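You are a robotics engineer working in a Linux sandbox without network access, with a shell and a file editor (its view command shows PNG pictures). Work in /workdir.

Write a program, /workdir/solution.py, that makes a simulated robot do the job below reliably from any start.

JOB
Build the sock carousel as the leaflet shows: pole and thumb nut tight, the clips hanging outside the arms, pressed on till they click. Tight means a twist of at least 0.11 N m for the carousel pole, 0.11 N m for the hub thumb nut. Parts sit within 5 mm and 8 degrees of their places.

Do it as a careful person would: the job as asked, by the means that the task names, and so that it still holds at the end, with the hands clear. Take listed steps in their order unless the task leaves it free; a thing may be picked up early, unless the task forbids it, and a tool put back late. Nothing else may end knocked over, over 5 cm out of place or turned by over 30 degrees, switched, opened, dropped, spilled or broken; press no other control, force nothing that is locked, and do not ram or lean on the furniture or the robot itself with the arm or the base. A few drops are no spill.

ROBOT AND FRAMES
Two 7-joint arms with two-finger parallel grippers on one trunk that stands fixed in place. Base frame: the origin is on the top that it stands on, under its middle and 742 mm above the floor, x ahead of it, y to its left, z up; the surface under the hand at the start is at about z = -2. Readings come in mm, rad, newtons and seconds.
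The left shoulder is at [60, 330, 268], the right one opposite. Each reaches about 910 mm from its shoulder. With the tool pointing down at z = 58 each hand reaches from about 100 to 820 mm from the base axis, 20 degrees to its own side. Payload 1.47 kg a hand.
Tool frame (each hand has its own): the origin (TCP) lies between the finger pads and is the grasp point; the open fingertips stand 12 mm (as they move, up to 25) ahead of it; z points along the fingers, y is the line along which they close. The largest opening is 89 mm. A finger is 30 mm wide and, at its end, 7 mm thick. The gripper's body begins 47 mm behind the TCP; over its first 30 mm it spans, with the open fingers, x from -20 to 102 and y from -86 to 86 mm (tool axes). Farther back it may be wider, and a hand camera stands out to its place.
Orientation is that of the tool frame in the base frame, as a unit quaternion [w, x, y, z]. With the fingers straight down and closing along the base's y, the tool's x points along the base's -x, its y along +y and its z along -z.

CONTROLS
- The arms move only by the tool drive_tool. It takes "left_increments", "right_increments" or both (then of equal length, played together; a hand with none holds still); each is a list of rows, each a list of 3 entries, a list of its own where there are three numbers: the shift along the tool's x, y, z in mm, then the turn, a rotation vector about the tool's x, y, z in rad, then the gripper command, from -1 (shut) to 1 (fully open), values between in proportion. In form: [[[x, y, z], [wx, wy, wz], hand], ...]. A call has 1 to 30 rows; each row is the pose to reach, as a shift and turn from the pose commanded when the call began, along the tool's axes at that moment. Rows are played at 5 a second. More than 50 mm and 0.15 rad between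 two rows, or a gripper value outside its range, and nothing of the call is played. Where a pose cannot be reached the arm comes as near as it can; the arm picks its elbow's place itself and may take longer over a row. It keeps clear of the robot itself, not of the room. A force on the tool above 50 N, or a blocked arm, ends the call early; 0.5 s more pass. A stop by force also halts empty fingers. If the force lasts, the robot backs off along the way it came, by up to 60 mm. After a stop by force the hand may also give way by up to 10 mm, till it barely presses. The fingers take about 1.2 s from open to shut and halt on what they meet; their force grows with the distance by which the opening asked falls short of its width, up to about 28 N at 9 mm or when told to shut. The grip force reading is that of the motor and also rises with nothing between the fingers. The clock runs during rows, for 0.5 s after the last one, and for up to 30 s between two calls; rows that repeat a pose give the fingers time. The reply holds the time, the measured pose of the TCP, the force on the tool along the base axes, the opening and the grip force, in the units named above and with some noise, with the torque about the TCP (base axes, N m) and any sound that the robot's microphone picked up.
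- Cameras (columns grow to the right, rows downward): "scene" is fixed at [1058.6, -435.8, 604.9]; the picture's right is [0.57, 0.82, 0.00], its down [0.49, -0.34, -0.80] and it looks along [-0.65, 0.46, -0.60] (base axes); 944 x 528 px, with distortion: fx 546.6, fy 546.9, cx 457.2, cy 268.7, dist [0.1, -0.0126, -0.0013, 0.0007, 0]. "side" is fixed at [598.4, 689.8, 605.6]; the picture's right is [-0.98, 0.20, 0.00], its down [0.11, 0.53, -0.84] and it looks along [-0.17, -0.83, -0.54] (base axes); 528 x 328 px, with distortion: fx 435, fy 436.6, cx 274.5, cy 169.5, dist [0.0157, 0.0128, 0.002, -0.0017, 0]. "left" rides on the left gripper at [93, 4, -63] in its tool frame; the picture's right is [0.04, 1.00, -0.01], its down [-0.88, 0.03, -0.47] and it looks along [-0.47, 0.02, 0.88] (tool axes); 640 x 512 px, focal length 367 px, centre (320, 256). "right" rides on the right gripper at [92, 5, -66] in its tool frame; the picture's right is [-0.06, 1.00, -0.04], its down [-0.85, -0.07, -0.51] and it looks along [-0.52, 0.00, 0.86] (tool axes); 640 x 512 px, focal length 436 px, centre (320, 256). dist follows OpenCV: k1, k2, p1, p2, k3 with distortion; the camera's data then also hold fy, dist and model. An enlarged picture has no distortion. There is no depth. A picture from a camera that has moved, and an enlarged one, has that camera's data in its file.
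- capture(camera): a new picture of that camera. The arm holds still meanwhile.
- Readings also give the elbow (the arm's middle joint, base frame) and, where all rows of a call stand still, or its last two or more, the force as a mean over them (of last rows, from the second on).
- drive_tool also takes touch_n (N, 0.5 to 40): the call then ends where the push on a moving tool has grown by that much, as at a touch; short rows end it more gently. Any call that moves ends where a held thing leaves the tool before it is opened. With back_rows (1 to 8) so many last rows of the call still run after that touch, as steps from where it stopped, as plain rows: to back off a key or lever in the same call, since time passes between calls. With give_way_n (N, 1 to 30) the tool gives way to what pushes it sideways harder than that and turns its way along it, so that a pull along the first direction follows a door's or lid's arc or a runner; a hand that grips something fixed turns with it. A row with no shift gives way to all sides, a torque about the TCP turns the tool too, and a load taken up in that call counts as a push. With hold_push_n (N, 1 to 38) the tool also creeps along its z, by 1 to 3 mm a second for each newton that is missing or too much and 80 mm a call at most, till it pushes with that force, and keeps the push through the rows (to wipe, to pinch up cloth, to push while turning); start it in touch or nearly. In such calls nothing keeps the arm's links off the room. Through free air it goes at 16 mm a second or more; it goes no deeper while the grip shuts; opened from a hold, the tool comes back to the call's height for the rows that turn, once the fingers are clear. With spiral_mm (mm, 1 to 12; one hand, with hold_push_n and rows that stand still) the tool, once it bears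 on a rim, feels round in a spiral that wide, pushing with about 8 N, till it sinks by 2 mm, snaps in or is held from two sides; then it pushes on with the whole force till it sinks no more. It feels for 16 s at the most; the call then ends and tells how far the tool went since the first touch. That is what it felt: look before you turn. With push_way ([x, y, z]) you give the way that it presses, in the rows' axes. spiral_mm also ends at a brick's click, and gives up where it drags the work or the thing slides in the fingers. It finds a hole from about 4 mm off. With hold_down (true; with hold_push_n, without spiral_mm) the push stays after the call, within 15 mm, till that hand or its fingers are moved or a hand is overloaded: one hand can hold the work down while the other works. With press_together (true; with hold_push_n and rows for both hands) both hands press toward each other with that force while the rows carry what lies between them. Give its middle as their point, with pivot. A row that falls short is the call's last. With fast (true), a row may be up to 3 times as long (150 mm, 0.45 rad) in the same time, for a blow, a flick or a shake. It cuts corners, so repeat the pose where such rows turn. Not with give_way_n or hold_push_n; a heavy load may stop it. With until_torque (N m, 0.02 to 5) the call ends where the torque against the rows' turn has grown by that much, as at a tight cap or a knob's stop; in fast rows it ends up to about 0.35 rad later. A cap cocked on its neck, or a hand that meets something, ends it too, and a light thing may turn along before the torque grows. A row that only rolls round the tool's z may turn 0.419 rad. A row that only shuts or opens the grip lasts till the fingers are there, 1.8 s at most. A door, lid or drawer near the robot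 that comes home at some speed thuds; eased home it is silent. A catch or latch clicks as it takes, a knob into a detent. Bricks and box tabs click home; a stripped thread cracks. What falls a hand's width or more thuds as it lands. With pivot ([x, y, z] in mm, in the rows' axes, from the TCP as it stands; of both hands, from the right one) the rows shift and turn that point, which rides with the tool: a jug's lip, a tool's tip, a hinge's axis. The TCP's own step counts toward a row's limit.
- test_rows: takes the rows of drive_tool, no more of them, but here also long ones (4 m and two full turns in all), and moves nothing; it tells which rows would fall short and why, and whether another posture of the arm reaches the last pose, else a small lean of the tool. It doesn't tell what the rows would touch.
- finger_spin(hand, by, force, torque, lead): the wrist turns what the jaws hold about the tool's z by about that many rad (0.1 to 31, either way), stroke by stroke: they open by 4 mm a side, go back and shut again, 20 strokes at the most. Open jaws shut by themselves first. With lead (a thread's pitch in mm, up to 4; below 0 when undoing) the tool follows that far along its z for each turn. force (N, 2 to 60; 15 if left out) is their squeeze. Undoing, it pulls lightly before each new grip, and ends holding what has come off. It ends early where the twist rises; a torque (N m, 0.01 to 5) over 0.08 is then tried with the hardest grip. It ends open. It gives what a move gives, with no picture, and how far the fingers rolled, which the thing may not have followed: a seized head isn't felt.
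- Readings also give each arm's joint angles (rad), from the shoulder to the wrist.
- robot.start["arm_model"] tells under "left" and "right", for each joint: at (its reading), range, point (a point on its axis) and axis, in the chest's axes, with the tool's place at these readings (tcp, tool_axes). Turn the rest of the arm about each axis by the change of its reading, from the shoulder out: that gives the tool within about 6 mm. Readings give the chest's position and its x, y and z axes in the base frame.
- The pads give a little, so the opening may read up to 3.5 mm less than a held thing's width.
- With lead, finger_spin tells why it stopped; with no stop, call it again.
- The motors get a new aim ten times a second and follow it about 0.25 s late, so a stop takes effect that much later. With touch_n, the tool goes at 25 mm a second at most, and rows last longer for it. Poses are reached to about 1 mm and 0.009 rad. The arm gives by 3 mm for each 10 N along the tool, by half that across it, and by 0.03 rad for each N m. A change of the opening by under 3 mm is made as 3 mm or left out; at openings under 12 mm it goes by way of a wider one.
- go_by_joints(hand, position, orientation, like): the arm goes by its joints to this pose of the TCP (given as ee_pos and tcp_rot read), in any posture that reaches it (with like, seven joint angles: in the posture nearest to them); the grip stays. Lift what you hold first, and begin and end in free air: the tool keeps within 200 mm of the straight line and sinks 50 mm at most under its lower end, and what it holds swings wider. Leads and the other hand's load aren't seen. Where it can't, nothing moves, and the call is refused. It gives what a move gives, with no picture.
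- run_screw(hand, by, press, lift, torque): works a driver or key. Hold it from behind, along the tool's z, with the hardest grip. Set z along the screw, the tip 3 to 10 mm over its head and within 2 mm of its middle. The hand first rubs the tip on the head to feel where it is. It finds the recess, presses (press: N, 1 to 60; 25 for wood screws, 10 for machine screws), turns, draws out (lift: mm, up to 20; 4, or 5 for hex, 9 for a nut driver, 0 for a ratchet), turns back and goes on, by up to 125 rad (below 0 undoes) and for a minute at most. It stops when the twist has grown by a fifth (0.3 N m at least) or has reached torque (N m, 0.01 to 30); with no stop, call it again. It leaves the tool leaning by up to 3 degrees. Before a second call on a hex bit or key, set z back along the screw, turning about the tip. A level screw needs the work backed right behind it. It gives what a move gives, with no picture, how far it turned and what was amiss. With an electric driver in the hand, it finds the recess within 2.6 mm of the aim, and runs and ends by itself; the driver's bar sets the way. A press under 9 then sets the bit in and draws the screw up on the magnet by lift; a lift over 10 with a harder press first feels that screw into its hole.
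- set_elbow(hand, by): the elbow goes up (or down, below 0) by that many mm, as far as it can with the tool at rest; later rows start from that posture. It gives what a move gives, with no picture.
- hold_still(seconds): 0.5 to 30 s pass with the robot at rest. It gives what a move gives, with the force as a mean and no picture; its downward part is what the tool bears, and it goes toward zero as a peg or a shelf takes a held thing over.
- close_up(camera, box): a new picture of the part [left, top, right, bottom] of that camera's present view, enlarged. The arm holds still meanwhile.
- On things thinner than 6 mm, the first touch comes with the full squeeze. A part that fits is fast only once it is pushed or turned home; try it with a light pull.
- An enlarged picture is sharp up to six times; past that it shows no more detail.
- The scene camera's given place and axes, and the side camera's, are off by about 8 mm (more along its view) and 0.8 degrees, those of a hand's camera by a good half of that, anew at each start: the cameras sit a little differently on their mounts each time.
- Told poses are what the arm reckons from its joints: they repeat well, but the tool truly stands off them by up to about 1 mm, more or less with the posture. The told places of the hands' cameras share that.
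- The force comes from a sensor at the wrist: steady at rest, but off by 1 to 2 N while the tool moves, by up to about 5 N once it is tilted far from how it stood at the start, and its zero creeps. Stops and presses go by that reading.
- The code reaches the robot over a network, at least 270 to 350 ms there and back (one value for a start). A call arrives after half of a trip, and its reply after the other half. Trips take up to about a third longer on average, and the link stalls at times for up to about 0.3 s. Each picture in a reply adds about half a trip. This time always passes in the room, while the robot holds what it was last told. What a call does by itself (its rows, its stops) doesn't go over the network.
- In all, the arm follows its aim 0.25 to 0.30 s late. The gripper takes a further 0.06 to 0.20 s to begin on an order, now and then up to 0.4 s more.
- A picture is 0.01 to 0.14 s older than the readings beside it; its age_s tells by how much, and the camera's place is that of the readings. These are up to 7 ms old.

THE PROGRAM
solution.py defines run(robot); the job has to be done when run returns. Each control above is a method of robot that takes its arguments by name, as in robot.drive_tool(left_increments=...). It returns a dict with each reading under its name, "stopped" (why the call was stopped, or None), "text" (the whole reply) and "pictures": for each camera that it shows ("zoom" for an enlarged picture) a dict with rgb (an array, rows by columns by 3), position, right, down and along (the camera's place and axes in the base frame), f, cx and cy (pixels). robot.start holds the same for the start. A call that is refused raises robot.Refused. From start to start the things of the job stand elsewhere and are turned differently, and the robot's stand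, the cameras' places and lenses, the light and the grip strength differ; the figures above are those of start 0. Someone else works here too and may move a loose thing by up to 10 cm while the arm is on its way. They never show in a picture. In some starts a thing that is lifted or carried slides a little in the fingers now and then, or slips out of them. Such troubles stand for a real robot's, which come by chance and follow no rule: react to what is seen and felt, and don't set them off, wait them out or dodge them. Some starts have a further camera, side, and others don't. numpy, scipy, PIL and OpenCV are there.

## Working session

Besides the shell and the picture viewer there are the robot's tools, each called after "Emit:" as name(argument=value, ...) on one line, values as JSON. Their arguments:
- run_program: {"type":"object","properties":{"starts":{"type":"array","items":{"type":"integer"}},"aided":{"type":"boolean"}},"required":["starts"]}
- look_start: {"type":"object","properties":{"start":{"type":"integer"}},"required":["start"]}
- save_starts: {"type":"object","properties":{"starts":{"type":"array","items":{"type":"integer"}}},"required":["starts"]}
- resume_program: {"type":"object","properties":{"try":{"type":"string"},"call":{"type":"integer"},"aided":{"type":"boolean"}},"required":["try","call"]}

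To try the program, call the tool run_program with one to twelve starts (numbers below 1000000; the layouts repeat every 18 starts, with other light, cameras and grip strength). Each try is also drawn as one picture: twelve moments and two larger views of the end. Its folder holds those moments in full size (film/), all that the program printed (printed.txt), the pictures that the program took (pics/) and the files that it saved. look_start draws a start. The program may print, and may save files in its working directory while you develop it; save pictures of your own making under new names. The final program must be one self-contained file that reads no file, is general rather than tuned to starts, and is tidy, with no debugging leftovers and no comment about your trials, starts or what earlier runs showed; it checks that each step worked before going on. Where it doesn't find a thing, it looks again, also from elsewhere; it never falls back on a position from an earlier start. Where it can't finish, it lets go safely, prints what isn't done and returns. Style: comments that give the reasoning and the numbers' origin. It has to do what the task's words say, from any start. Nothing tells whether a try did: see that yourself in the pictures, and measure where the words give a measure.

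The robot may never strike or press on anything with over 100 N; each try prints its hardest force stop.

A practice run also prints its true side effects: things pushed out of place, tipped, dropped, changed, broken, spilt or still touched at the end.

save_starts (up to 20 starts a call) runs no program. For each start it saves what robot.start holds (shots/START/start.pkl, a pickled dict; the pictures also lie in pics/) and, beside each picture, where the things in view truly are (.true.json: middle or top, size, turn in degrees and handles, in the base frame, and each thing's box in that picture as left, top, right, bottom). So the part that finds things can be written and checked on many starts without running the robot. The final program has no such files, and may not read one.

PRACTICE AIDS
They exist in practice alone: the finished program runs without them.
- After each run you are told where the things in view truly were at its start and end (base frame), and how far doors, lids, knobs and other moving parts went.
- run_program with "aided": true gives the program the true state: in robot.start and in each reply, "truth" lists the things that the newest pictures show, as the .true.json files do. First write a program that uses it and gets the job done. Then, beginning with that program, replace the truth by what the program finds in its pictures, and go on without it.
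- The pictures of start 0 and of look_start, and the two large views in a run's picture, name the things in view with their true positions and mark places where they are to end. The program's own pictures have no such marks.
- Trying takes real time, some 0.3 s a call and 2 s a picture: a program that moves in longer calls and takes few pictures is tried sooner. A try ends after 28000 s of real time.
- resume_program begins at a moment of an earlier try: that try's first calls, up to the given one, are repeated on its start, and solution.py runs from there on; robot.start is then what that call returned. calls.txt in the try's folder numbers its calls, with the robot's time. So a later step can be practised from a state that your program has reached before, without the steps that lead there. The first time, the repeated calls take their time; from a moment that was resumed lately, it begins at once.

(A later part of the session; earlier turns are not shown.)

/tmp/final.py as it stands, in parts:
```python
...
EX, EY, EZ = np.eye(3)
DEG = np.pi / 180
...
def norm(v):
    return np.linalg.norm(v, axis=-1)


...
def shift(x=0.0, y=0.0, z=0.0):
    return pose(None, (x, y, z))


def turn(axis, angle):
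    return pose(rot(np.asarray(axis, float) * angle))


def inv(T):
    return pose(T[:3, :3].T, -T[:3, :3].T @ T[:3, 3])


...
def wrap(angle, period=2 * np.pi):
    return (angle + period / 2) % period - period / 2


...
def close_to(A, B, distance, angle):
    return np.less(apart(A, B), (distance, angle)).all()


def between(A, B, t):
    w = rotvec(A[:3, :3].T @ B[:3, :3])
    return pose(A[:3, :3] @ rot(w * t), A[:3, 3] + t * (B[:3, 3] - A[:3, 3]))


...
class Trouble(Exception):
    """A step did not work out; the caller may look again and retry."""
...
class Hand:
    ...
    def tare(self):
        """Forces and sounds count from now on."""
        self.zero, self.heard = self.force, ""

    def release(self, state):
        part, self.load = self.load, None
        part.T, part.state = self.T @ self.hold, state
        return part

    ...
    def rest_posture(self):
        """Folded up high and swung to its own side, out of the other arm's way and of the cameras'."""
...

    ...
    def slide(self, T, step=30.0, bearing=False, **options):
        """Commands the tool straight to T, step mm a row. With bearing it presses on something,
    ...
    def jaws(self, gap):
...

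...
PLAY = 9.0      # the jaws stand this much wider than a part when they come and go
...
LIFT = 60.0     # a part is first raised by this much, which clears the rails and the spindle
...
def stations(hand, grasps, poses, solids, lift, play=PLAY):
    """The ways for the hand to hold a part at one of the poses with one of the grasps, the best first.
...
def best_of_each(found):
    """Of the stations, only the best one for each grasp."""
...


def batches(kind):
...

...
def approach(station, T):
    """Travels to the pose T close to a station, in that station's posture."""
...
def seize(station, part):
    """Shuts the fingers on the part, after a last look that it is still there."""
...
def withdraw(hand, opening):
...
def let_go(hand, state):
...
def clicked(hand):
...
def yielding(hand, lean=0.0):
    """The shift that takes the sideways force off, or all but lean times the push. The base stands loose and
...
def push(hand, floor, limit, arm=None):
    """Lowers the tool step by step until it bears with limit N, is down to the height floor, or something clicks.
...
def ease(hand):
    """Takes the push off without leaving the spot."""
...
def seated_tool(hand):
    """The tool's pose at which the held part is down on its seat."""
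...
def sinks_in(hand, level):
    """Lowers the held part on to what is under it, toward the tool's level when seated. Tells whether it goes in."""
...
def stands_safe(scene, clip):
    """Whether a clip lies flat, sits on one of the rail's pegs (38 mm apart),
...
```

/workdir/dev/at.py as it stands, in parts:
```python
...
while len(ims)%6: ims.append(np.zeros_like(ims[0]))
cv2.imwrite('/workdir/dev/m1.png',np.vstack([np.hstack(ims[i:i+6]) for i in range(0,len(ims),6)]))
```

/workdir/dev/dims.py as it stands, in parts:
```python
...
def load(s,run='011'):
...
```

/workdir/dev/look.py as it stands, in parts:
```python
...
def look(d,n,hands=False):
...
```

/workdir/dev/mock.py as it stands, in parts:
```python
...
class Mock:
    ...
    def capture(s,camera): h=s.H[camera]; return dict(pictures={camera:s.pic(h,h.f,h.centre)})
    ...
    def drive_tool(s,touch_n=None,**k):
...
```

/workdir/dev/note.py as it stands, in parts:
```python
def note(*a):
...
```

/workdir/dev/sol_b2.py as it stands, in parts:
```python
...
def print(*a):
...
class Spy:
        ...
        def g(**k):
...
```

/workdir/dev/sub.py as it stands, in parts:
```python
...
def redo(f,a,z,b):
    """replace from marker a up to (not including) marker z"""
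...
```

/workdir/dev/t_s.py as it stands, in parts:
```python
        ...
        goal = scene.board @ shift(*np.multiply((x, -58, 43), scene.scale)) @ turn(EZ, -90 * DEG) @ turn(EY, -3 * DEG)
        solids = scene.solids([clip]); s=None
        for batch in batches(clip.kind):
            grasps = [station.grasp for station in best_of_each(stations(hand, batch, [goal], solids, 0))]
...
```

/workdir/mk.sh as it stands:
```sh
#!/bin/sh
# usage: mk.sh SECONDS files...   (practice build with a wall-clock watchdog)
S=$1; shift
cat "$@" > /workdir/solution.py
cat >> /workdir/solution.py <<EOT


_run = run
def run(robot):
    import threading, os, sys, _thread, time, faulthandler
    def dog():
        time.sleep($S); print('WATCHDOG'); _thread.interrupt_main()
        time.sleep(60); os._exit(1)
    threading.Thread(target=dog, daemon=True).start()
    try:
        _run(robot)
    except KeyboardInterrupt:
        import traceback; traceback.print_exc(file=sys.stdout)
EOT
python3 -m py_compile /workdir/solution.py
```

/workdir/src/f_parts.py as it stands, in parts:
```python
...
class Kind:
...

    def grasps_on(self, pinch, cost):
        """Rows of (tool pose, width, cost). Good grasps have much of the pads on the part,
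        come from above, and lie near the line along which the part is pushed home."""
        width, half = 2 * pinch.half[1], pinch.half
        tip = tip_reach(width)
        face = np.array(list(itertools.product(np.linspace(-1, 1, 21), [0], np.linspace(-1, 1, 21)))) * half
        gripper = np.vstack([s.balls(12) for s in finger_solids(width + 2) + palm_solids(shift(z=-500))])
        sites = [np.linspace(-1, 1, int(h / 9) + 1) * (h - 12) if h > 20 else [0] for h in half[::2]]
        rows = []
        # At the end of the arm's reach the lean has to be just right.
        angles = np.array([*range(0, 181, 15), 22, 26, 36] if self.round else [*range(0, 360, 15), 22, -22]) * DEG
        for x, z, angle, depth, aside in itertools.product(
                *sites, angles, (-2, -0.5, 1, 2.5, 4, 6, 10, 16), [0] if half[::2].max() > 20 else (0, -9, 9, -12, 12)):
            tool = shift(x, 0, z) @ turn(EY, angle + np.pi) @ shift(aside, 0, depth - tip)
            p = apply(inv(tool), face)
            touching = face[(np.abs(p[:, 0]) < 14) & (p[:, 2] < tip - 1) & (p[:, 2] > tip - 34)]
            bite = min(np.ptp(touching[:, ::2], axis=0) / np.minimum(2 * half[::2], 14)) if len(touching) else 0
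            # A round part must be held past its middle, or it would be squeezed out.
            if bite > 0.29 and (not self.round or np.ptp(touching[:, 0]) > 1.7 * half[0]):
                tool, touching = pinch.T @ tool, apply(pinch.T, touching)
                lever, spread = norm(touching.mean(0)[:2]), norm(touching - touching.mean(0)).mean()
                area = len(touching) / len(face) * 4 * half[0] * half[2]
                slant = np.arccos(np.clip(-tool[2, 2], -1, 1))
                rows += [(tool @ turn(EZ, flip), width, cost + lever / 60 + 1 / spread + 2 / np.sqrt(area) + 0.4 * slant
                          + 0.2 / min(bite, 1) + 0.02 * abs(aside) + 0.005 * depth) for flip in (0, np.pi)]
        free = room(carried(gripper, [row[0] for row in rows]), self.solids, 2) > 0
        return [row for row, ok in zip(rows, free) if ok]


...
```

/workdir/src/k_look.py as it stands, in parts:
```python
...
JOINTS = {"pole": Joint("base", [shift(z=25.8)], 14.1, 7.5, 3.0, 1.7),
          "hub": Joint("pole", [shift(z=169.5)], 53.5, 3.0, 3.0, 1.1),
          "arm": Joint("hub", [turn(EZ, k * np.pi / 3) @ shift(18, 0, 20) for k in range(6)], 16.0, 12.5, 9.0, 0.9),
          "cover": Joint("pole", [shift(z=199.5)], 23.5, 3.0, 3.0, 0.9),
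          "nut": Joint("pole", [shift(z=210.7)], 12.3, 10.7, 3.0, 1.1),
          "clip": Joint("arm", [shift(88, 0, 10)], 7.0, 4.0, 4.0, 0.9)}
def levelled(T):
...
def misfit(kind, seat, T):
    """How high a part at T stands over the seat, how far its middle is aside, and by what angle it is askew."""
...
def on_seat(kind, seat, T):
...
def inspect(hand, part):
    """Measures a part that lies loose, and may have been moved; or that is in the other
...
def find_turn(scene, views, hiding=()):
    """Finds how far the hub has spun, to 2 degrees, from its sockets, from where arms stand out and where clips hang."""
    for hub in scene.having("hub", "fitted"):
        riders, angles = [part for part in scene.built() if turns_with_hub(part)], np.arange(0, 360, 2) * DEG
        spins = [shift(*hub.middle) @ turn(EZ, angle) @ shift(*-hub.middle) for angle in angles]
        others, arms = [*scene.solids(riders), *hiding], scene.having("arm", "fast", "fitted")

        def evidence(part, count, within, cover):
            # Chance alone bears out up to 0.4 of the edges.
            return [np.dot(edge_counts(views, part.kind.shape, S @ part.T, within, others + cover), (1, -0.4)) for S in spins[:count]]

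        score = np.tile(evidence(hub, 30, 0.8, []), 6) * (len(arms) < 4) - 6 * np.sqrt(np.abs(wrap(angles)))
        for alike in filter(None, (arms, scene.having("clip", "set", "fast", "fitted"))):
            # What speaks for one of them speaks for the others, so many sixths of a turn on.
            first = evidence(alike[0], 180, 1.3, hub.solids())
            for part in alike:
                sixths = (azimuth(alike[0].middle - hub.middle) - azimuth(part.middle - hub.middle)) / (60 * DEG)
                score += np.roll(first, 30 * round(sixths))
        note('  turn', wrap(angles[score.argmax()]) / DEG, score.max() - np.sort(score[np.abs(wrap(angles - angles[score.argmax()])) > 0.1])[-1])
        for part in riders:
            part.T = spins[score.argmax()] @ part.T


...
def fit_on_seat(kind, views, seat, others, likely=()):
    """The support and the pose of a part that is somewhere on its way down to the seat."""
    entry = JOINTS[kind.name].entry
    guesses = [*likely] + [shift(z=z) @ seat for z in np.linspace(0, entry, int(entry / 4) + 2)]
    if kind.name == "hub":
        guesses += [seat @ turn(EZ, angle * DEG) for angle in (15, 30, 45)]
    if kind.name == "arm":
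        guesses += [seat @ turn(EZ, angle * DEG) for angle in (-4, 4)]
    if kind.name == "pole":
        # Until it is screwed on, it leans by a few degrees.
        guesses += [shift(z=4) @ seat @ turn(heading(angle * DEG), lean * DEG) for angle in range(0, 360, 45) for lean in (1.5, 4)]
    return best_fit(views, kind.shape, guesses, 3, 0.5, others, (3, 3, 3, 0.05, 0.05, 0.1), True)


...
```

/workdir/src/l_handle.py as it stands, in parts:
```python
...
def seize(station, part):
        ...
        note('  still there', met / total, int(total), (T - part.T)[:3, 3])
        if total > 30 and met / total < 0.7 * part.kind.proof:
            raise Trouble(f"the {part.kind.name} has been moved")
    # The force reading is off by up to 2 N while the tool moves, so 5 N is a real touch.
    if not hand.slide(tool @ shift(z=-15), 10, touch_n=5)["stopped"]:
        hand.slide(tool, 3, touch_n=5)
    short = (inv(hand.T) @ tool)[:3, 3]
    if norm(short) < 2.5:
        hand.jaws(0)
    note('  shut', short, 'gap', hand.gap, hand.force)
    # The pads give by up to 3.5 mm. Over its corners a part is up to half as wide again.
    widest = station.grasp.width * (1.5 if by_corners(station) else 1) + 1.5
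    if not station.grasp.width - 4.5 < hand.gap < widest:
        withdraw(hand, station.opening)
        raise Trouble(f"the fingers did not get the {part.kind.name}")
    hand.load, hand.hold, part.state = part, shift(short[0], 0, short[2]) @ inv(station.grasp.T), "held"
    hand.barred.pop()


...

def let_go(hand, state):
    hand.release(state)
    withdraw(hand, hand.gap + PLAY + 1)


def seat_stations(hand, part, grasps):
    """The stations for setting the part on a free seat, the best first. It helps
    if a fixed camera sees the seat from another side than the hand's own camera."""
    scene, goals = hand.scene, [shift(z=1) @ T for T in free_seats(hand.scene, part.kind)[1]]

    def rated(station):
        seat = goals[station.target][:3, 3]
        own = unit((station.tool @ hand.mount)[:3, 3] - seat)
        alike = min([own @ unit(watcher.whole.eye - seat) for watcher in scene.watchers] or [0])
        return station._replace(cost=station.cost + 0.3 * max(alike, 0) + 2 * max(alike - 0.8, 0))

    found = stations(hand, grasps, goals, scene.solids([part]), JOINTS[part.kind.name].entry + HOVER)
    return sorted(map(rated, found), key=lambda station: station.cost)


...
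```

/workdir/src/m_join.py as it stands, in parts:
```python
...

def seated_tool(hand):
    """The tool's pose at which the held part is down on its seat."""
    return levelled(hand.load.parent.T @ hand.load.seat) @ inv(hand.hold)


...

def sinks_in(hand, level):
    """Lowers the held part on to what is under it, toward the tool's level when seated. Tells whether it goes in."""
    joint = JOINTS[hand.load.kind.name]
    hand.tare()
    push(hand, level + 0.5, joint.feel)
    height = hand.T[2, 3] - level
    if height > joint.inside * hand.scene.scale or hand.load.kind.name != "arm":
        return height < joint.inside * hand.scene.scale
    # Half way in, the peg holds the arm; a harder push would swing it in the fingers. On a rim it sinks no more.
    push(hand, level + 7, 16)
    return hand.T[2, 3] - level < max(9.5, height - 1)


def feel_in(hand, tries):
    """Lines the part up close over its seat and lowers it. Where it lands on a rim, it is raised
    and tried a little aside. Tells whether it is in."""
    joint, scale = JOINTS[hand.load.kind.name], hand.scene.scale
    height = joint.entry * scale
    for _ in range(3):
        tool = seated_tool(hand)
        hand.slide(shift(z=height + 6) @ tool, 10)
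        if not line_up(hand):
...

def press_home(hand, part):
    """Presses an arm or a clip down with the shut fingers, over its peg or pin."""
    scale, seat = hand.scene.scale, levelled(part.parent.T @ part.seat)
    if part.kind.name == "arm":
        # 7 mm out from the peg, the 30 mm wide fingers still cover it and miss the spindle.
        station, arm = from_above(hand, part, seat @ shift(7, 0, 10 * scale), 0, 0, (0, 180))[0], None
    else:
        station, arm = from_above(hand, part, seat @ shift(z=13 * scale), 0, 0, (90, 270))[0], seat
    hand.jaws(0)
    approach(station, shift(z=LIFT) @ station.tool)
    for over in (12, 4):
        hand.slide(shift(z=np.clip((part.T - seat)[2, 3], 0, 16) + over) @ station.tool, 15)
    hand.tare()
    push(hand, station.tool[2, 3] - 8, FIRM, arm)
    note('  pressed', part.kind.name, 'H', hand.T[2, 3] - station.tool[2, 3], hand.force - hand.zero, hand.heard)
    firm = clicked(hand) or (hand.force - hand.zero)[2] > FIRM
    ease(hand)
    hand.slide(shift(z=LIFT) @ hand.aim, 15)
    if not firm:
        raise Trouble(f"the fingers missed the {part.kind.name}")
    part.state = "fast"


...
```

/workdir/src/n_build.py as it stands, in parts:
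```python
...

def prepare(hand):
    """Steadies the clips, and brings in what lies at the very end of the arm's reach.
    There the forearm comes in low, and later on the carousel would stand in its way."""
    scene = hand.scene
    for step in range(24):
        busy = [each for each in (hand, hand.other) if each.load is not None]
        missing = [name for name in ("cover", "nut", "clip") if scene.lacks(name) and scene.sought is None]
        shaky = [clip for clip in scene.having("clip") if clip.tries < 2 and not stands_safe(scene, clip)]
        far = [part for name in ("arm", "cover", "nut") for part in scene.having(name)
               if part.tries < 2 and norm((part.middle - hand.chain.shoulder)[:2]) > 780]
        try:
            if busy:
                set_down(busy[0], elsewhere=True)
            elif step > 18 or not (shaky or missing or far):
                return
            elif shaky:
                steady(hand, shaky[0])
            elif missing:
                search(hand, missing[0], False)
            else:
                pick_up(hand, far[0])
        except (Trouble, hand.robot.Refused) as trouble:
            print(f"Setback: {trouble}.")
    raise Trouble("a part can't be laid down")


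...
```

```bash
cd /workdir && cat > /tmp/ed8.py <<'EOF'
import sys; sys.path.insert(0,'/workdir/dev'); from sub import *
redo('m_join','def sinks_in','def feel_in','''def sinks_in(hand, level):
    """Lowers the held part on to what is under it, toward the tool's level when seated. Tells whether it goes in."""
    joint, tight = JOINTS[hand.load.kind.name], hand.load.kind.name == "arm"
    # Half way in, its peg holds an arm. To push on would swing the arm in the fingers and wedge it.
    floor, inside = level + (7 if tight else 0.5), joint.inside * hand.scene.scale
    hand.tare()
    push(hand, floor, joint.feel)
    height = hand.T[2, 3] - level
    if height > inside or not tight:
        return height < inside
    # A peg that stands on the rim sinks no more under a harder push.
    push(hand, floor, 16)
    return hand.T[2, 3] - level < max(9.5, height - 1)


''')
sub('m_join','''    hand.jaws(0)
    approach(station, shift(z=LIFT) @ station.tool)
''','''    approach(station, shift(z=LIFT) @ station.tool)
    hand.jaws(0)
''')
sub('k_look','''        guesses += [seat @ turn(EZ, angle * DEG) for angle in (-4, 4)]
''','''        # It has play to the sides, and half way in it may droop.
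        guesses += [seat @ turn(EZ, angle * DEG) for angle in (-4, 4)]
        guesses += [shift(z=z) @ seat @ turn(EY, angle * DEG) for z, angle in ((6, 5), (9, 8), (11, 12))]
''')
sub('k_look','''        for alike in filter(None''','''        # Past the hand's load little may show, so a far turn needs more proof.
        score -= 15 * bool(hiding) * (np.abs(wrap(angles)) > 0.6)
        for alike in filter(None''')
sub('l_handle','''    if not station.grasp.width - 4.5 < hand.gap < widest:
''','''    if not station.grasp.width - 4.5 < hand.gap < widest:
        if norm(short) < 2.5 and hand.gap > widest:
            part.kind.give_up(station.grasp)
''')
sub('f_parts','''    def grasps_on(self''','''    def give_up(self, grasp):
        """Drops a grasp, and those much like it, with which the pads have caught a wider bit of the part."""
        self.grasps = [g for g in self.grasps if np.abs((g.T - grasp.T)[:3, 2:] / (0.2, 3)).max() > 1]

    def grasps_on(self''')
# shared helper, and righting a wedged arm
sub('l_handle','def seat_stations(hand','''def take_to_shift(hand, part, goal):
    """Takes hold of a part in such a way that it can be let go again at the goal close by."""
    solids = hand.scene.solids([part])
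    for batch in batches(part.kind) if close_to(part.T, goal, 26, 0.6) else ():
        grasps = [station.grasp for station in best_of_each(stations(hand, batch, [goal], solids, 0))]
        for station in stations(hand, grasps, [part.T], solids, 0)[:1]:
            seize(station, part)
            return
    raise Trouble(f"the {part.kind.name} can't be set right")


def seat_stations(hand''')
redo('n_build','''    solids = scene.solids([clip])
''','def prepare','''    take_to_shift(hand, clip, goal)
    for T in (shift(z=3) @ clip.T, shift(z=6) @ goal, goal):
        hand.slide(T @ inv(hand.hold), 3, touch_n=5)
    let_go(hand, "loose")
    inspect(hand, clip)
    note('  steadied', stands_safe(scene, clip), (inv(scene.board) @ clip.T)[:3, 3] / scene.scale)


''')
sub('m_join','def press_home(hand, part):','''def unwedge(hand, arm):
    """An arm that droops in its socket jams there. This takes it again and turns it level about its peg."""
    seat = levelled(arm.parent.T @ arm.seat)
    goal = shift(z=(arm.T - seat)[2, 3]) @ seat
    take_to_shift(hand, arm, goal)
    hand.tare()
    for share in (0.25, 0.5, 0.75, 1):
        hand.slide(yielding(hand) @ between(arm.T, goal, share) @ inv(hand.hold), bearing=True)
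        note('    unwedge', hand.force - hand.zero)
    push(hand, seated_tool(hand)[2, 3] + 7, 16)
    ease(hand)
    let_go(hand, "set")


def press_home(hand, part):''')
sub('m_join','''    if part.kind.name == "arm":
        # 7 mm out''','''    if part.kind.name == "arm":
        if part.T[2, 0] < -0.1:
            unwedge(hand, part)
        # 7 mm out''')
EOF
./py /tmp/ed8.py; ls exp; grep -n "RESTORE\|def STATE" -A7 dev/note.py | head -50; cat > dev/t_w.py <<'EOF'
from look import *
V,part,T,sc,hand,L=look('154',49,True)
seat=part.parent.T@part.seat
sure,T=fit_on_seat(part.kind,V,seat,sc.solids([part]),[part.T]); print(sure,misfit(part.kind,seat,T),T[2,0],on_seat(part.kind,seat,T))
print(hand.chain.lo,hand.chain.hi)
EOF
./py dev/t_w.py
```

```text
base0.py
base1.py
base2.py
base3.py
e1.py
e10.py
e11.py
e12.py
e13.py
e14.py
e15.py
e2.py
e3.py
e4.py
e5.py
e6.py
e7.py
e8.py
e9.py
probe.py
probe2.py
real.py
state77.py
18:def STATE(h):
19-    sc=h.scene; ix=lambda p: None if p is None or p not in sc.parts else sc.parts.index(p)
20-    return dict(sc={k:getattr(sc,k) for k in ('scale','table','board','leaflet')},furniture=[(s.T,s.half,s.round) for s in sc.furniture],main=h.name,
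21-        parts=[(p.kind.name,p.T,p.state,ix(p.parent),p.seat,p.taken_from) for p in sc.parts],
22-        hands={x.name:dict({k:getattr(x,k) for k in ('T','q','gap','grip','fix','white','hold','calibrated','mount','aim')},load=ix(x.load)) for x in (h,h.other)})
23:def RESTORE(st,sc,hands=()):
24-    sc.__dict__.update(st['sc']); sc.kinds=make_kinds(sc.scale); sc.furniture=[Solid(*x) for x in st['furniture']]
25-    sc.parts=[Part(sc.kinds[p[0]],p[1],p[2]) for p in st['parts']]
26-    for p,x in zip(sc.parts,st['parts']): p.parent,p.seat,p.taken_from=None if x[3] is None else sc.parts[x[3]],x[4],x[5]
27-    for h in hands:
28-        h.__dict__.update(st['hands'][h.name]); h.load=None if h.load is None else sc.parts[h.load]
29-    return sc
30-def CLOCK(): return ''
0.9172454554459144 (np.float64(9.947978254402074), np.float64(1.6878272486186203), np.float64(0.2089487063626847)) -0.20044882539685027 True
[-3.05 -2.02 -3.05 -0.05 -3.05 -1.66 -3.05] [3.05 2.06 3.05 3.16 3.05 3.11 3.05]
```

```bash
cd /workdir; cut -c1-200 exp/e15.py | head -30; cut -c1-150 exp/state77.py | head -3; sed -n 40,60p exp/real.py | cut -c1-200
cat > exp/e16.py <<'EOF'
def run(robot):
    print(robot.start['text'][:700])
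    g=2*20.1/89-1
    rows=[[[0,0,-10.0*k],[0,0,0],g] for k in range(1,5)]
    print(robot.test_rows(right_increments=rows)['text'][:600])
    r=robot.drive_tool(right_increments=rows); print(r['text'][:1100])
    robot.capture(camera='side'); robot.capture(camera='right')
EOF
cp exp/e16.py solution.py; (timeout 1500 ./py dev/mock.py 47 +s > dev/o1.txt 2>&1 &) ; sleep 1
```

```text
def run(robot):
    sc=Scene(); sc.kinds=make_kinds(sc.scale)
    R=Hand(robot,'right',sc); L=Hand(robot,'left',sc); R.other=L; L.other=R
    log=[]; tag=['over']; snap=R.snap
    def logged(*a):
        v=snap(*a); log.append((tag[0],R.T,R.q,v)); return v
    R.snap=logged; t0=time.time()
    try:
        V=overview(R); tag[0]='survey'
        for x,y in ((-300,-40),(-300,130),(330,30),(150,40),(-60,40)): V+=R.look_round(apply(sc.board,(x,y,10)),350,3,68)
        tag[0]='cal'
        try: calibrate(R,V)
        except Trouble as e: print(e)
    finally:
        R.rest(); tr={}
        for t in robot.capture(camera='scene')['truth']+robot.start['truth']: tr[t['name'],tuple(np.round(np.array(t['centre'])/6))]=t
        print(len(tr),len(log),'%.0f s'%(time.time()-t0))
        pickle.dump((list(tr.values()),dict(board=sc.board,base=sc.base,leaflet=sc.leaflet,scale=sc.scale,fix=R.fix,white=R.white),[(a,b,c,pack(v)) for a,b,c,v in log]),open('log.pkl','wb'))
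import pickle,base64,zlib
ST=pickle.loads(zlib.decompress(base64.b64decode(b'eJzNmXs8VFv7wMddF6VUpFIcp3Q66YIIWVsUaRJKF6WMMRpjZmguLtE5lHtDySQpt27EUUTShbVdi5RcE+WSzsl9EolT6beHvO+
    x+=''.join(' yaw%d'%t['yaw'] for t in DEV.get('truth') or [] if t['name']=='arm hub' and kind.name in('arm','clip','nut'))
    return _LOOK(views,kind,T)+' c%d'%DEV['calls']+x
_run0=run
def run(robot): _run0(Spy(robot))
```

Emit:
resume_program(try="038_start141", call=265)

```text
start 141: the program ran to its end; ended at 548 s after 4 calls; force stops 0; side effects: wj arm1 is still touched; picture: runs/039_start141/film.png
truly, at the start (base frame, mm): arm hub middle [389.0, -232.0, 14.0], turned 123.0 degrees; hub cover middle [391.0, -95.0, 10.0], turned -10.0 degrees; carousel arm middle [263.0, -231.0, 23.0], turned -161.0 degrees; carousel arm middle [292.0, -67.0, 10.0], turned 14.0 degrees; carousel arm middle [172.0, -73.0, 3.0], turned -171.0 degrees; carousel arm middle [276.0, -195.0, 24.0], turned -165.0 degrees; carousel arm middle [267.0, -141.0, 24.0], turned -173.0 degrees; carousel arm middle [252.0, -100.0, 24.0], turned 12.0 degrees; carousel pole middle [720.0, -4.0, 21.0], turned 103.0 degrees; hub thumb nut middle [699.0, 44.0, 3.0], turned -54.0 degrees; sock clip middle [661.0, -177.0, 34.0], turned -77.0 degrees; sock clip middle [699.0, -186.0, 33.0], turned -86.0 degrees; sock clip middle [734.0, -171.0, 33.0], turned -84.0 degrees; sock clip middle [772.0, -152.0, 34.0], turned -77.0 degrees; sock clip middle [805.0, -153.0, 33.0], turned -75.0 degrees; sock clip middle [840.0, -155.0, 32.0], turned -91.0 degrees
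truly, at the end (base frame, mm): arm hub middle [519.0, -166.0, 212.0], turned 125.0 degrees; hub cover middle [391.0, -95.0, 10.0], turned -10.0 degrees; carousel arm middle [263.0, -231.0, 23.0], turned -161.0 degrees; carousel arm middle [492.0, -224.0, 229.0], turned -115.0 degrees; carousel arm middle [172.0, -73.0, 3.0], turned -171.0 degrees; carousel arm middle [276.0, -195.0, 24.0], turned -165.0 degrees; carousel arm middle [267.0, -141.0, 24.0], turned -173.0 degrees; carousel arm middle [252.0, -100.0, 24.0], turned 12.0 degrees; carousel pole middle [521.0, -164.0, 143.0], turned 56.0 degrees; hub thumb nut middle [699.0, 44.0, 3.0], turned -54.0 degrees; sock clip middle [661.0, -178.0, 34.0], turned -77.0 degrees; sock clip middle [700.0, -186.0, 32.0], turned -86.0 degrees; sock clip middle [734.0, -172.0, 33.0], turned -85.0 degrees; sock clip middle [772.0, -152.0, 34.0], turned -77.0 degrees; sock clip middle [805.0, -154.0, 33.0], turned -75.0 degrees; sock clip middle [840.0, -155.0, 32.0], turned -91.0 degrees
t: 544.9
left_ee_pos: [357.6, 473.2, 445.4]
left_tcp_rot: [0.019, -0.544, 0.839, -0.003]
left_contact_force: [-0.2, -0.1, 0.3]
left_mean force: [-0.1, 0.01, 0.34]
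left_torque: [0.0, -0.03, 0.01]
left_finger_gap: 88.9
left_grasp_force: 0.0
left_joint angles: [-0.424, -0.449, -0.017, 1.85, -0.005, 1.702, -2.433]
left_elbow: [-12.8, 298.0, 554.8]
right_ee_pos: [477.2, -239.2, 227.1]
right_tcp_rot: [-0.246, -0.265, 0.653, 0.665]
right_contact_force: [5.0, 1.7, -2.5]
right_mean force: [4.49, 1.05, -1.93]
right_torque: [0.12, 0.22, 0.03]
right_finger_gap: 19.5
right_grasp_force: 0.0
right_joint angles: [-0.211, 0.796, -0.01, 1.436, 0.86, 2.283, 2.175]
right_elbow: [300.1, -382.0, 436.2]
right join
every row is in reach
t: 547.0
left_ee_pos: [357.5, 473.2, 445.4]
left_tcp_rot: [0.019, -0.544, 0.839, -0.003]
left_contact_force: [-0.3, 0.1, 0.4]
left_torque: [-0.01, -0.04, 0.0]
left_finger_gap: 88.9
left_grasp_force: 0.1
left_joint angles: [-0.424, -0.449, -0.017, 1.85, -0.005, 1.702, -2.433]
left_elbow: [-12.8, 298.0, 554.8]
right_ee_pos: [503.8, -267.9, 226.9]
right_tcp_rot: [-0.246, -0.265, 0.654, 0.664]
right_contact_force: [4.2, 2.8, -2.5]
right_torque: [0.13, 0.26, 0.04]
right_finger_gap: 19.5
right_grasp_force: 0.0
right_joint angles: [-0.257, 0.918, -0.007, 1.225, 0.874, 2.363, 2.239]
right_elbow: [316.0, -397.9, 404.1]
right joints allow a turn about the tool's z of: [0.873, -6.283]
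chest position: [-0.1, -0.1, 267.9]
chest axes: [[1.0, 0.0, 0.0], [0.0, 1.0, 0.0], [0.0, 0.0, 1.0]]
```

```bash
cd /workdir; cat dev/o1.txt | cut -c1-200; ./py - <<'EOF'
import glob,cv2,numpy as np
f=sorted(glob.glob('/workdir/runs/039_start141/pics/*.png'))[-2:]; print(f)
im=[cv2.imread(x) for x in f]; im=[cv2.resize(i,(int(i.shape[1]*480/i.shape[0]),480)) for i in im]; cv2.imwrite('/workdir/dev/m1.png',np.hstack(im))
EOF
```

```text
47 the fingers did not get the arm. | !!slide | seize arm left cost | !!slide | !!slide | the fingers did not get the cover. | !!slide | !!slide | !!slide | !!slide | !!slide | the cover is not where 
['/workdir/runs/039_start141/pics/305_side.png', '/workdir/runs/039_start141/pics/306_right.png']
```

View /workdir/dev/m1.png

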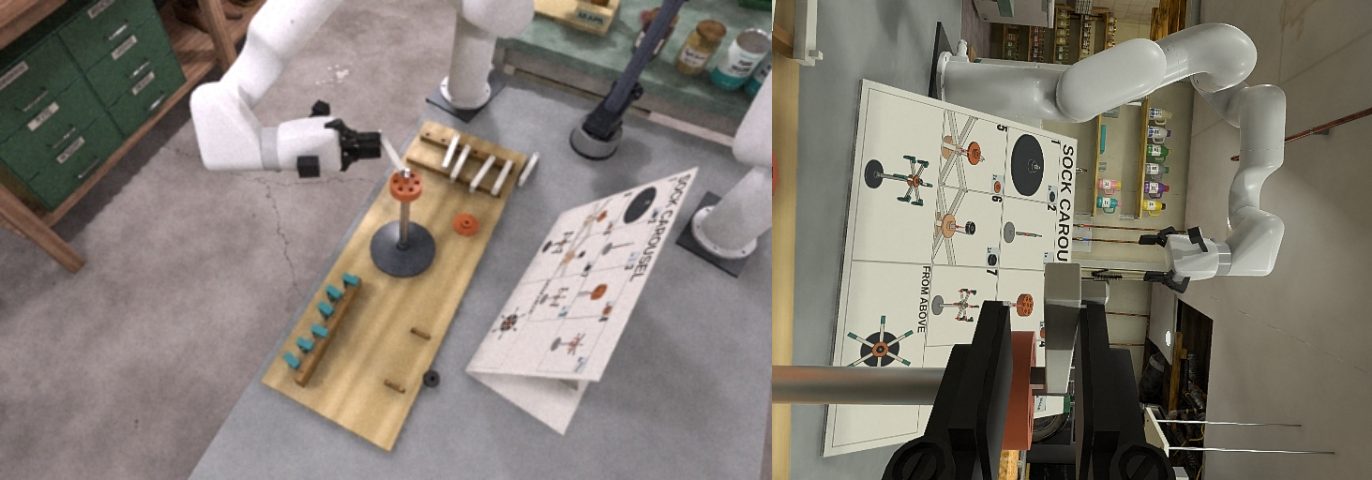

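```bash
cd /workdir && tail -c 250 dev/o1.txt; grep -h "Setback\|Not fin\|built" dev/mock47.txt | cut -c1-120; cat > /tmp/ed9.py <<'EOF'
import sys; sys.path.insert(0,'/workdir/dev'); from sub import *
sub('m_join','''    ease(hand)
    let_go(hand, "fast" if name in ("hub", "cover") or (name == "clip" and clicked(hand)) else "set")
''','''    leave_on(hand, "fast" if name in ("hub", "cover") or (name == "clip" and clicked(hand)) else "set")
''')
sub('m_join','''    ease(hand)
    let_go(hand, "set")
''','''    leave_on(hand, "set")
''')
sub('m_join','def seated_tool(hand):','''def leave_on(hand, state):
    """Lets the part go on its seat. An arm that has given way under the push follows the tool back,
    and a finger that stayed in touch over or under it would drag the hub round as it leaves."""
    for _ in range(5 if hand.load.kind.name == "arm" else 1):
        ease(hand)
        if (hand.force - hand.zero)[2] < 2:
            break
    note('    left at', hand.T[2, 3] - seated_tool(hand)[2, 3], hand.force - hand.zero)
    let_go(hand, state, 24 if abs(hand.T[2, 1]) > 0.95 else PLAY + 1)


def seated_tool(hand):''')
sub('l_handle','''def let_go(hand, state):
    hand.release(state)
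    withdraw(hand, hand.gap + PLAY + 1)''','''def let_go(hand, state, wider=PLAY + 1):
    hand.release(state)
    withdraw(hand, hand.gap + wider)''')
EOF
./py /tmp/ed9.py; cat >> dev/t_w.py <<'EOF'
import lib
part.T=T; part.state='set'; L.q=L.rest_posture()
def sz(st,p):
    print('seize',st.cost,st.grasp.T[:3,3],st.grasp.width,st.tool[:3,2]); hand.load,hand.hold,p.state=p,inv(st.grasp.T),'held'; hand.T=hand.aim=st.tool
lib.seize=sz
def sl(T,*a,**k): hand.T=hand.aim=T; print((T@hand.hold)[:3,3],(T@hand.hold)[2,0]); return dict(stopped=None)
hand.slide=sl; hand.jaws=lambda g:print('jaws',g)
unwedge(hand,part); print(part.state,misfit(part.kind,seat,part.T))
EOF
./py dev/t_w.py; grep -n "pinch\|turn(EX, np.pi / 2)\|Kind(" src/f_parts.py | tail -14 | cut -c1-190
```

```text
de | !!slide | !!slide | !!slide | !!slide | !!slide | a missing cover is nowhere to be seen. | Not finished: a missing cover is nowhere | sim 1436 s, cpu 206 s, 296 pics, 653 calls, H ['cover', 'nut', 'clip', 'clip', 'clip', 'clip', 'clip', 'clip']
Setback: the fingers did not get the arm.
Setback: the fingers did not get the cover.
Setback: the cover is not where it was.
Setback: a missing cover is nowhere to be seen.
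Setback: a missing cover is nowhere to be seen.
Setback: a missing cover is nowhere to be seen.
Not finished: a missing cover is nowhere to be seen. Not fitted: cover, nut, clip, clip, clip, clip, clip, clip.
0.9172454554459144 (np.float64(9.947978254402074), np.float64(1.6878272486186203), np.float64(0.2089487063626847)) -0.20044882539685027 True
[-3.05 -2.02 -3.05 -0.05 -3.05 -1.66 -3.05] [3.05 2.06 3.05 3.16 3.05 3.11 3.05]
seize 1.099639393721813 [21.27  0.   25.08] 11.492161772846185 [-0.37 -0.25 -0.89]
[ 455.62 -219.31  220.92] -0.1507851366354197
    unwedge [0.0 0.0 0.0]
[ 455.1  -219.6   220.92] -0.10073739316264553
    unwedge [0.0 0.0 0.0]
[ 454.59 -219.89  220.92] -0.05043299612393228
    unwedge [0.0 0.0 0.0]
[ 454.08 -220.18  220.92] 4.0075303174235623e-17
    unwedge [0.0 0.0 0.0]
    . 2.96 [0.0 0.0 0.0] [0.0 0.0]
[ 454.08 -220.18  217.92] 4.0075303174235623e-17
    . -0.04 [0.0 0.0 0.0] [0.0 0.0]
[ 454.08 -220.18  217.92] 4.0075303174235623e-17
    left at 6.96 [0.0 0.0 0.0]
jaws 10.0
[ 462.7  -214.45  256.56] 4.0075303174235623e-17
set (np.float64(6.964482780909776), np.float64(0.056070155547484735), np.float64(0.007223328941567638))
55:    round_ says that its turn about z does not matter. Each of the pinches is a box between two
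59:    def __init__(self, name, count, scale, solids, colour, pinches, lies, round_=False, pitch=2.0, proof=0.5):
69:        rows = sorted((row for pinch, cost in pinches for row in self.grasps_on(pinch.scaled(scale), cost)),
81:    def grasps_on(self, pinch, cost):
84:        width, half = 2 * pinch.half[1], pinch.half
100:                tool, touching = pinch.T @ tool, apply(pinch.T, touching)
122:        Kind("base", 1, scale, base_solids(), grey, [], [lie([136], [11, 21], 5 * EZ, 5, [EZ], turns=[0])],
124:        Kind("hub", 1, scale, hub_solids(), orange, [(box(4, 56, (0, 20)), 0)],
127:        Kind("cover", 1, scale, [rod(56, (0, 3.45), 0.8), rod(22, (2.5, 11.2), 0.5), rod(8.4, (0, 11.2), hole=True)],
130:        Kind("nut", 1, scale, [rod(30, (4.3, 15), 0.8), rod(20, (0, 5.3), 0.3), rod(9, (0, 15), hole=True)],
134:        Kind("pole", 1, scale, [rod(18, (0, 169.7), 0.5), rod(7.8, (168, 222.7), 0.9)], grey, [(box(10, 18, (50, 140)), 0)],
136:        Kind("arm", 6, scale, [box((-4, 95), 12, (0, 10), 1.1), box(8, 8, (-15, 1), 0.3),
138:             [(box((4, 94), 12, (0, 10)), 0), (box((10, 82), 10, 12).placed(shift(z=5) @ turn(EX, np.pi / 2)), 0),
141:        Kind("clip", 6, scale, [box((-7, 23), 14, (8.3, 13), 0.8), box(14, 14, (0, 9.3), 0.5),
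```

```bash
cd /workdir && n=$(grep -n "did not get the cover" dev/mock47.txt | head -1| cut -d: -f1); sed -n "$((n-14)),$((n+40))p" dev/mock47.txt | grep -v "  refit\|watcher\|  turn\|  swing" | cut -c1-190; grep -B4 "did not get the arm" dev/mock47.txt | cut -c1-190; grep -n "slide" dev/mock.py | cut -c1-260
```

```text
    . 7.96 [0.0 0.0 33.2] [-0.2 0.2]
    . 7.96 [0.0 0.0 37.5] [-0.0 -0.1]
    . 7.96 [0.0 0.0 39.7] [-0.1 -0.0]
  pressed arm H -0.04 [0.0 0.0 39.7] 
  seat arm fast 0.91 H 0.06 aside 0.20 angle 0.11 #56
== done arm 864 s
inspect cover 3 0.88 moved 0.92 0.03 [385.0 -259.9 12.2] up 1.00 #58
seize cover right cost 2.01 grasp [0.1 0.0 31.5] [-0.4 0.0 -0.9] [0.9 0.0 -0.4] w 21.4 tool z [-0.1 -0.4 -0.9]
  still there 0.86 112 [0.0 0.1 -0.0]
  shut [0.2 0.4 0.1] gap 29.6 [0.0 0.0 0.0]
Setback: the fingers did not get the cover.
!!slide
!!slide
!!slide
!!slide
!!slide
inspect cover 3 0.00 moved 0.00 0.00 [385.0 -259.9 12.2] up 1.00 #60
Setback: the cover is not where it was.
!!slide
!!slide
!!slide
!!slide
!!slide
!!slide
!!slide
Setback: a missing cover is nowhere to be seen.
!!slide
!!slide
!!slide
!!slide
!!slide
!!slide
!!slide
Setback: a missing cover is nowhere to be seen.
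!!slide
inspect arm 3 0.89 moved 2.68 0.00 [165.0 -357.0 16.1] up 0.99 #46
seize arm right cost 1.84 grasp [8.4 0.0 18.4] [0.9 0.0 -0.5] [0.5 0.0 0.9] w 11.7 tool z [-0.4 -0.7 -0.6]
  still there 0.85 97 [0.1 0.1 0.1]
  shut [-0.4 0.1 0.1] gap 13.6 [0.0 0.0 0.0]
Setback: the fingers did not get the arm.
64:                P=shift(z=18); h.hold=P@shift(*s.rng.normal(0,2,3)*(1,0,1))@turn(EY,s.rng.normal(0,.08))@inv(P)@h.hold; note('!!slide')
```

```bash
cd /workdir && (timeout 540 ./py dev/mock.py 39 > dev/o1.txt 2>&1 & timeout 540 ./py dev/mock.py 43 +t > dev/o2.txt 2>&1; wait); tail -c 300 dev/o1.txt dev/o2.txt; grep -h "Setback\|Not fin\|built\|steadied" dev/mock39.txt dev/mock43.txt | cut -c1-200; cp -r src dev/src_bak8; ./mk.sh 7000 src/*_*.py dev/note.py exp/real.py
```

```text
==> dev/o1.txt <==
39 seize arm left cost | sim 1698 s, cpu 259 s, 281 pics, 853 calls, H []

==> dev/o2.txt <==
43 !!turn 60 | !!turn -20 | !!turn -62 | the fingers did not get the cover. | sim 1593 s, cpu 238 s, 283 pics, 796 calls, H []
  steadied True [311.7 -58.0 42.8]
  steadied True [120.0 -58.4 43.1]
The carousel is built.
  steadied True [327.8 -58.3 43.2]
Setback: the fingers did not get the cover.
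The carousel is built.
```

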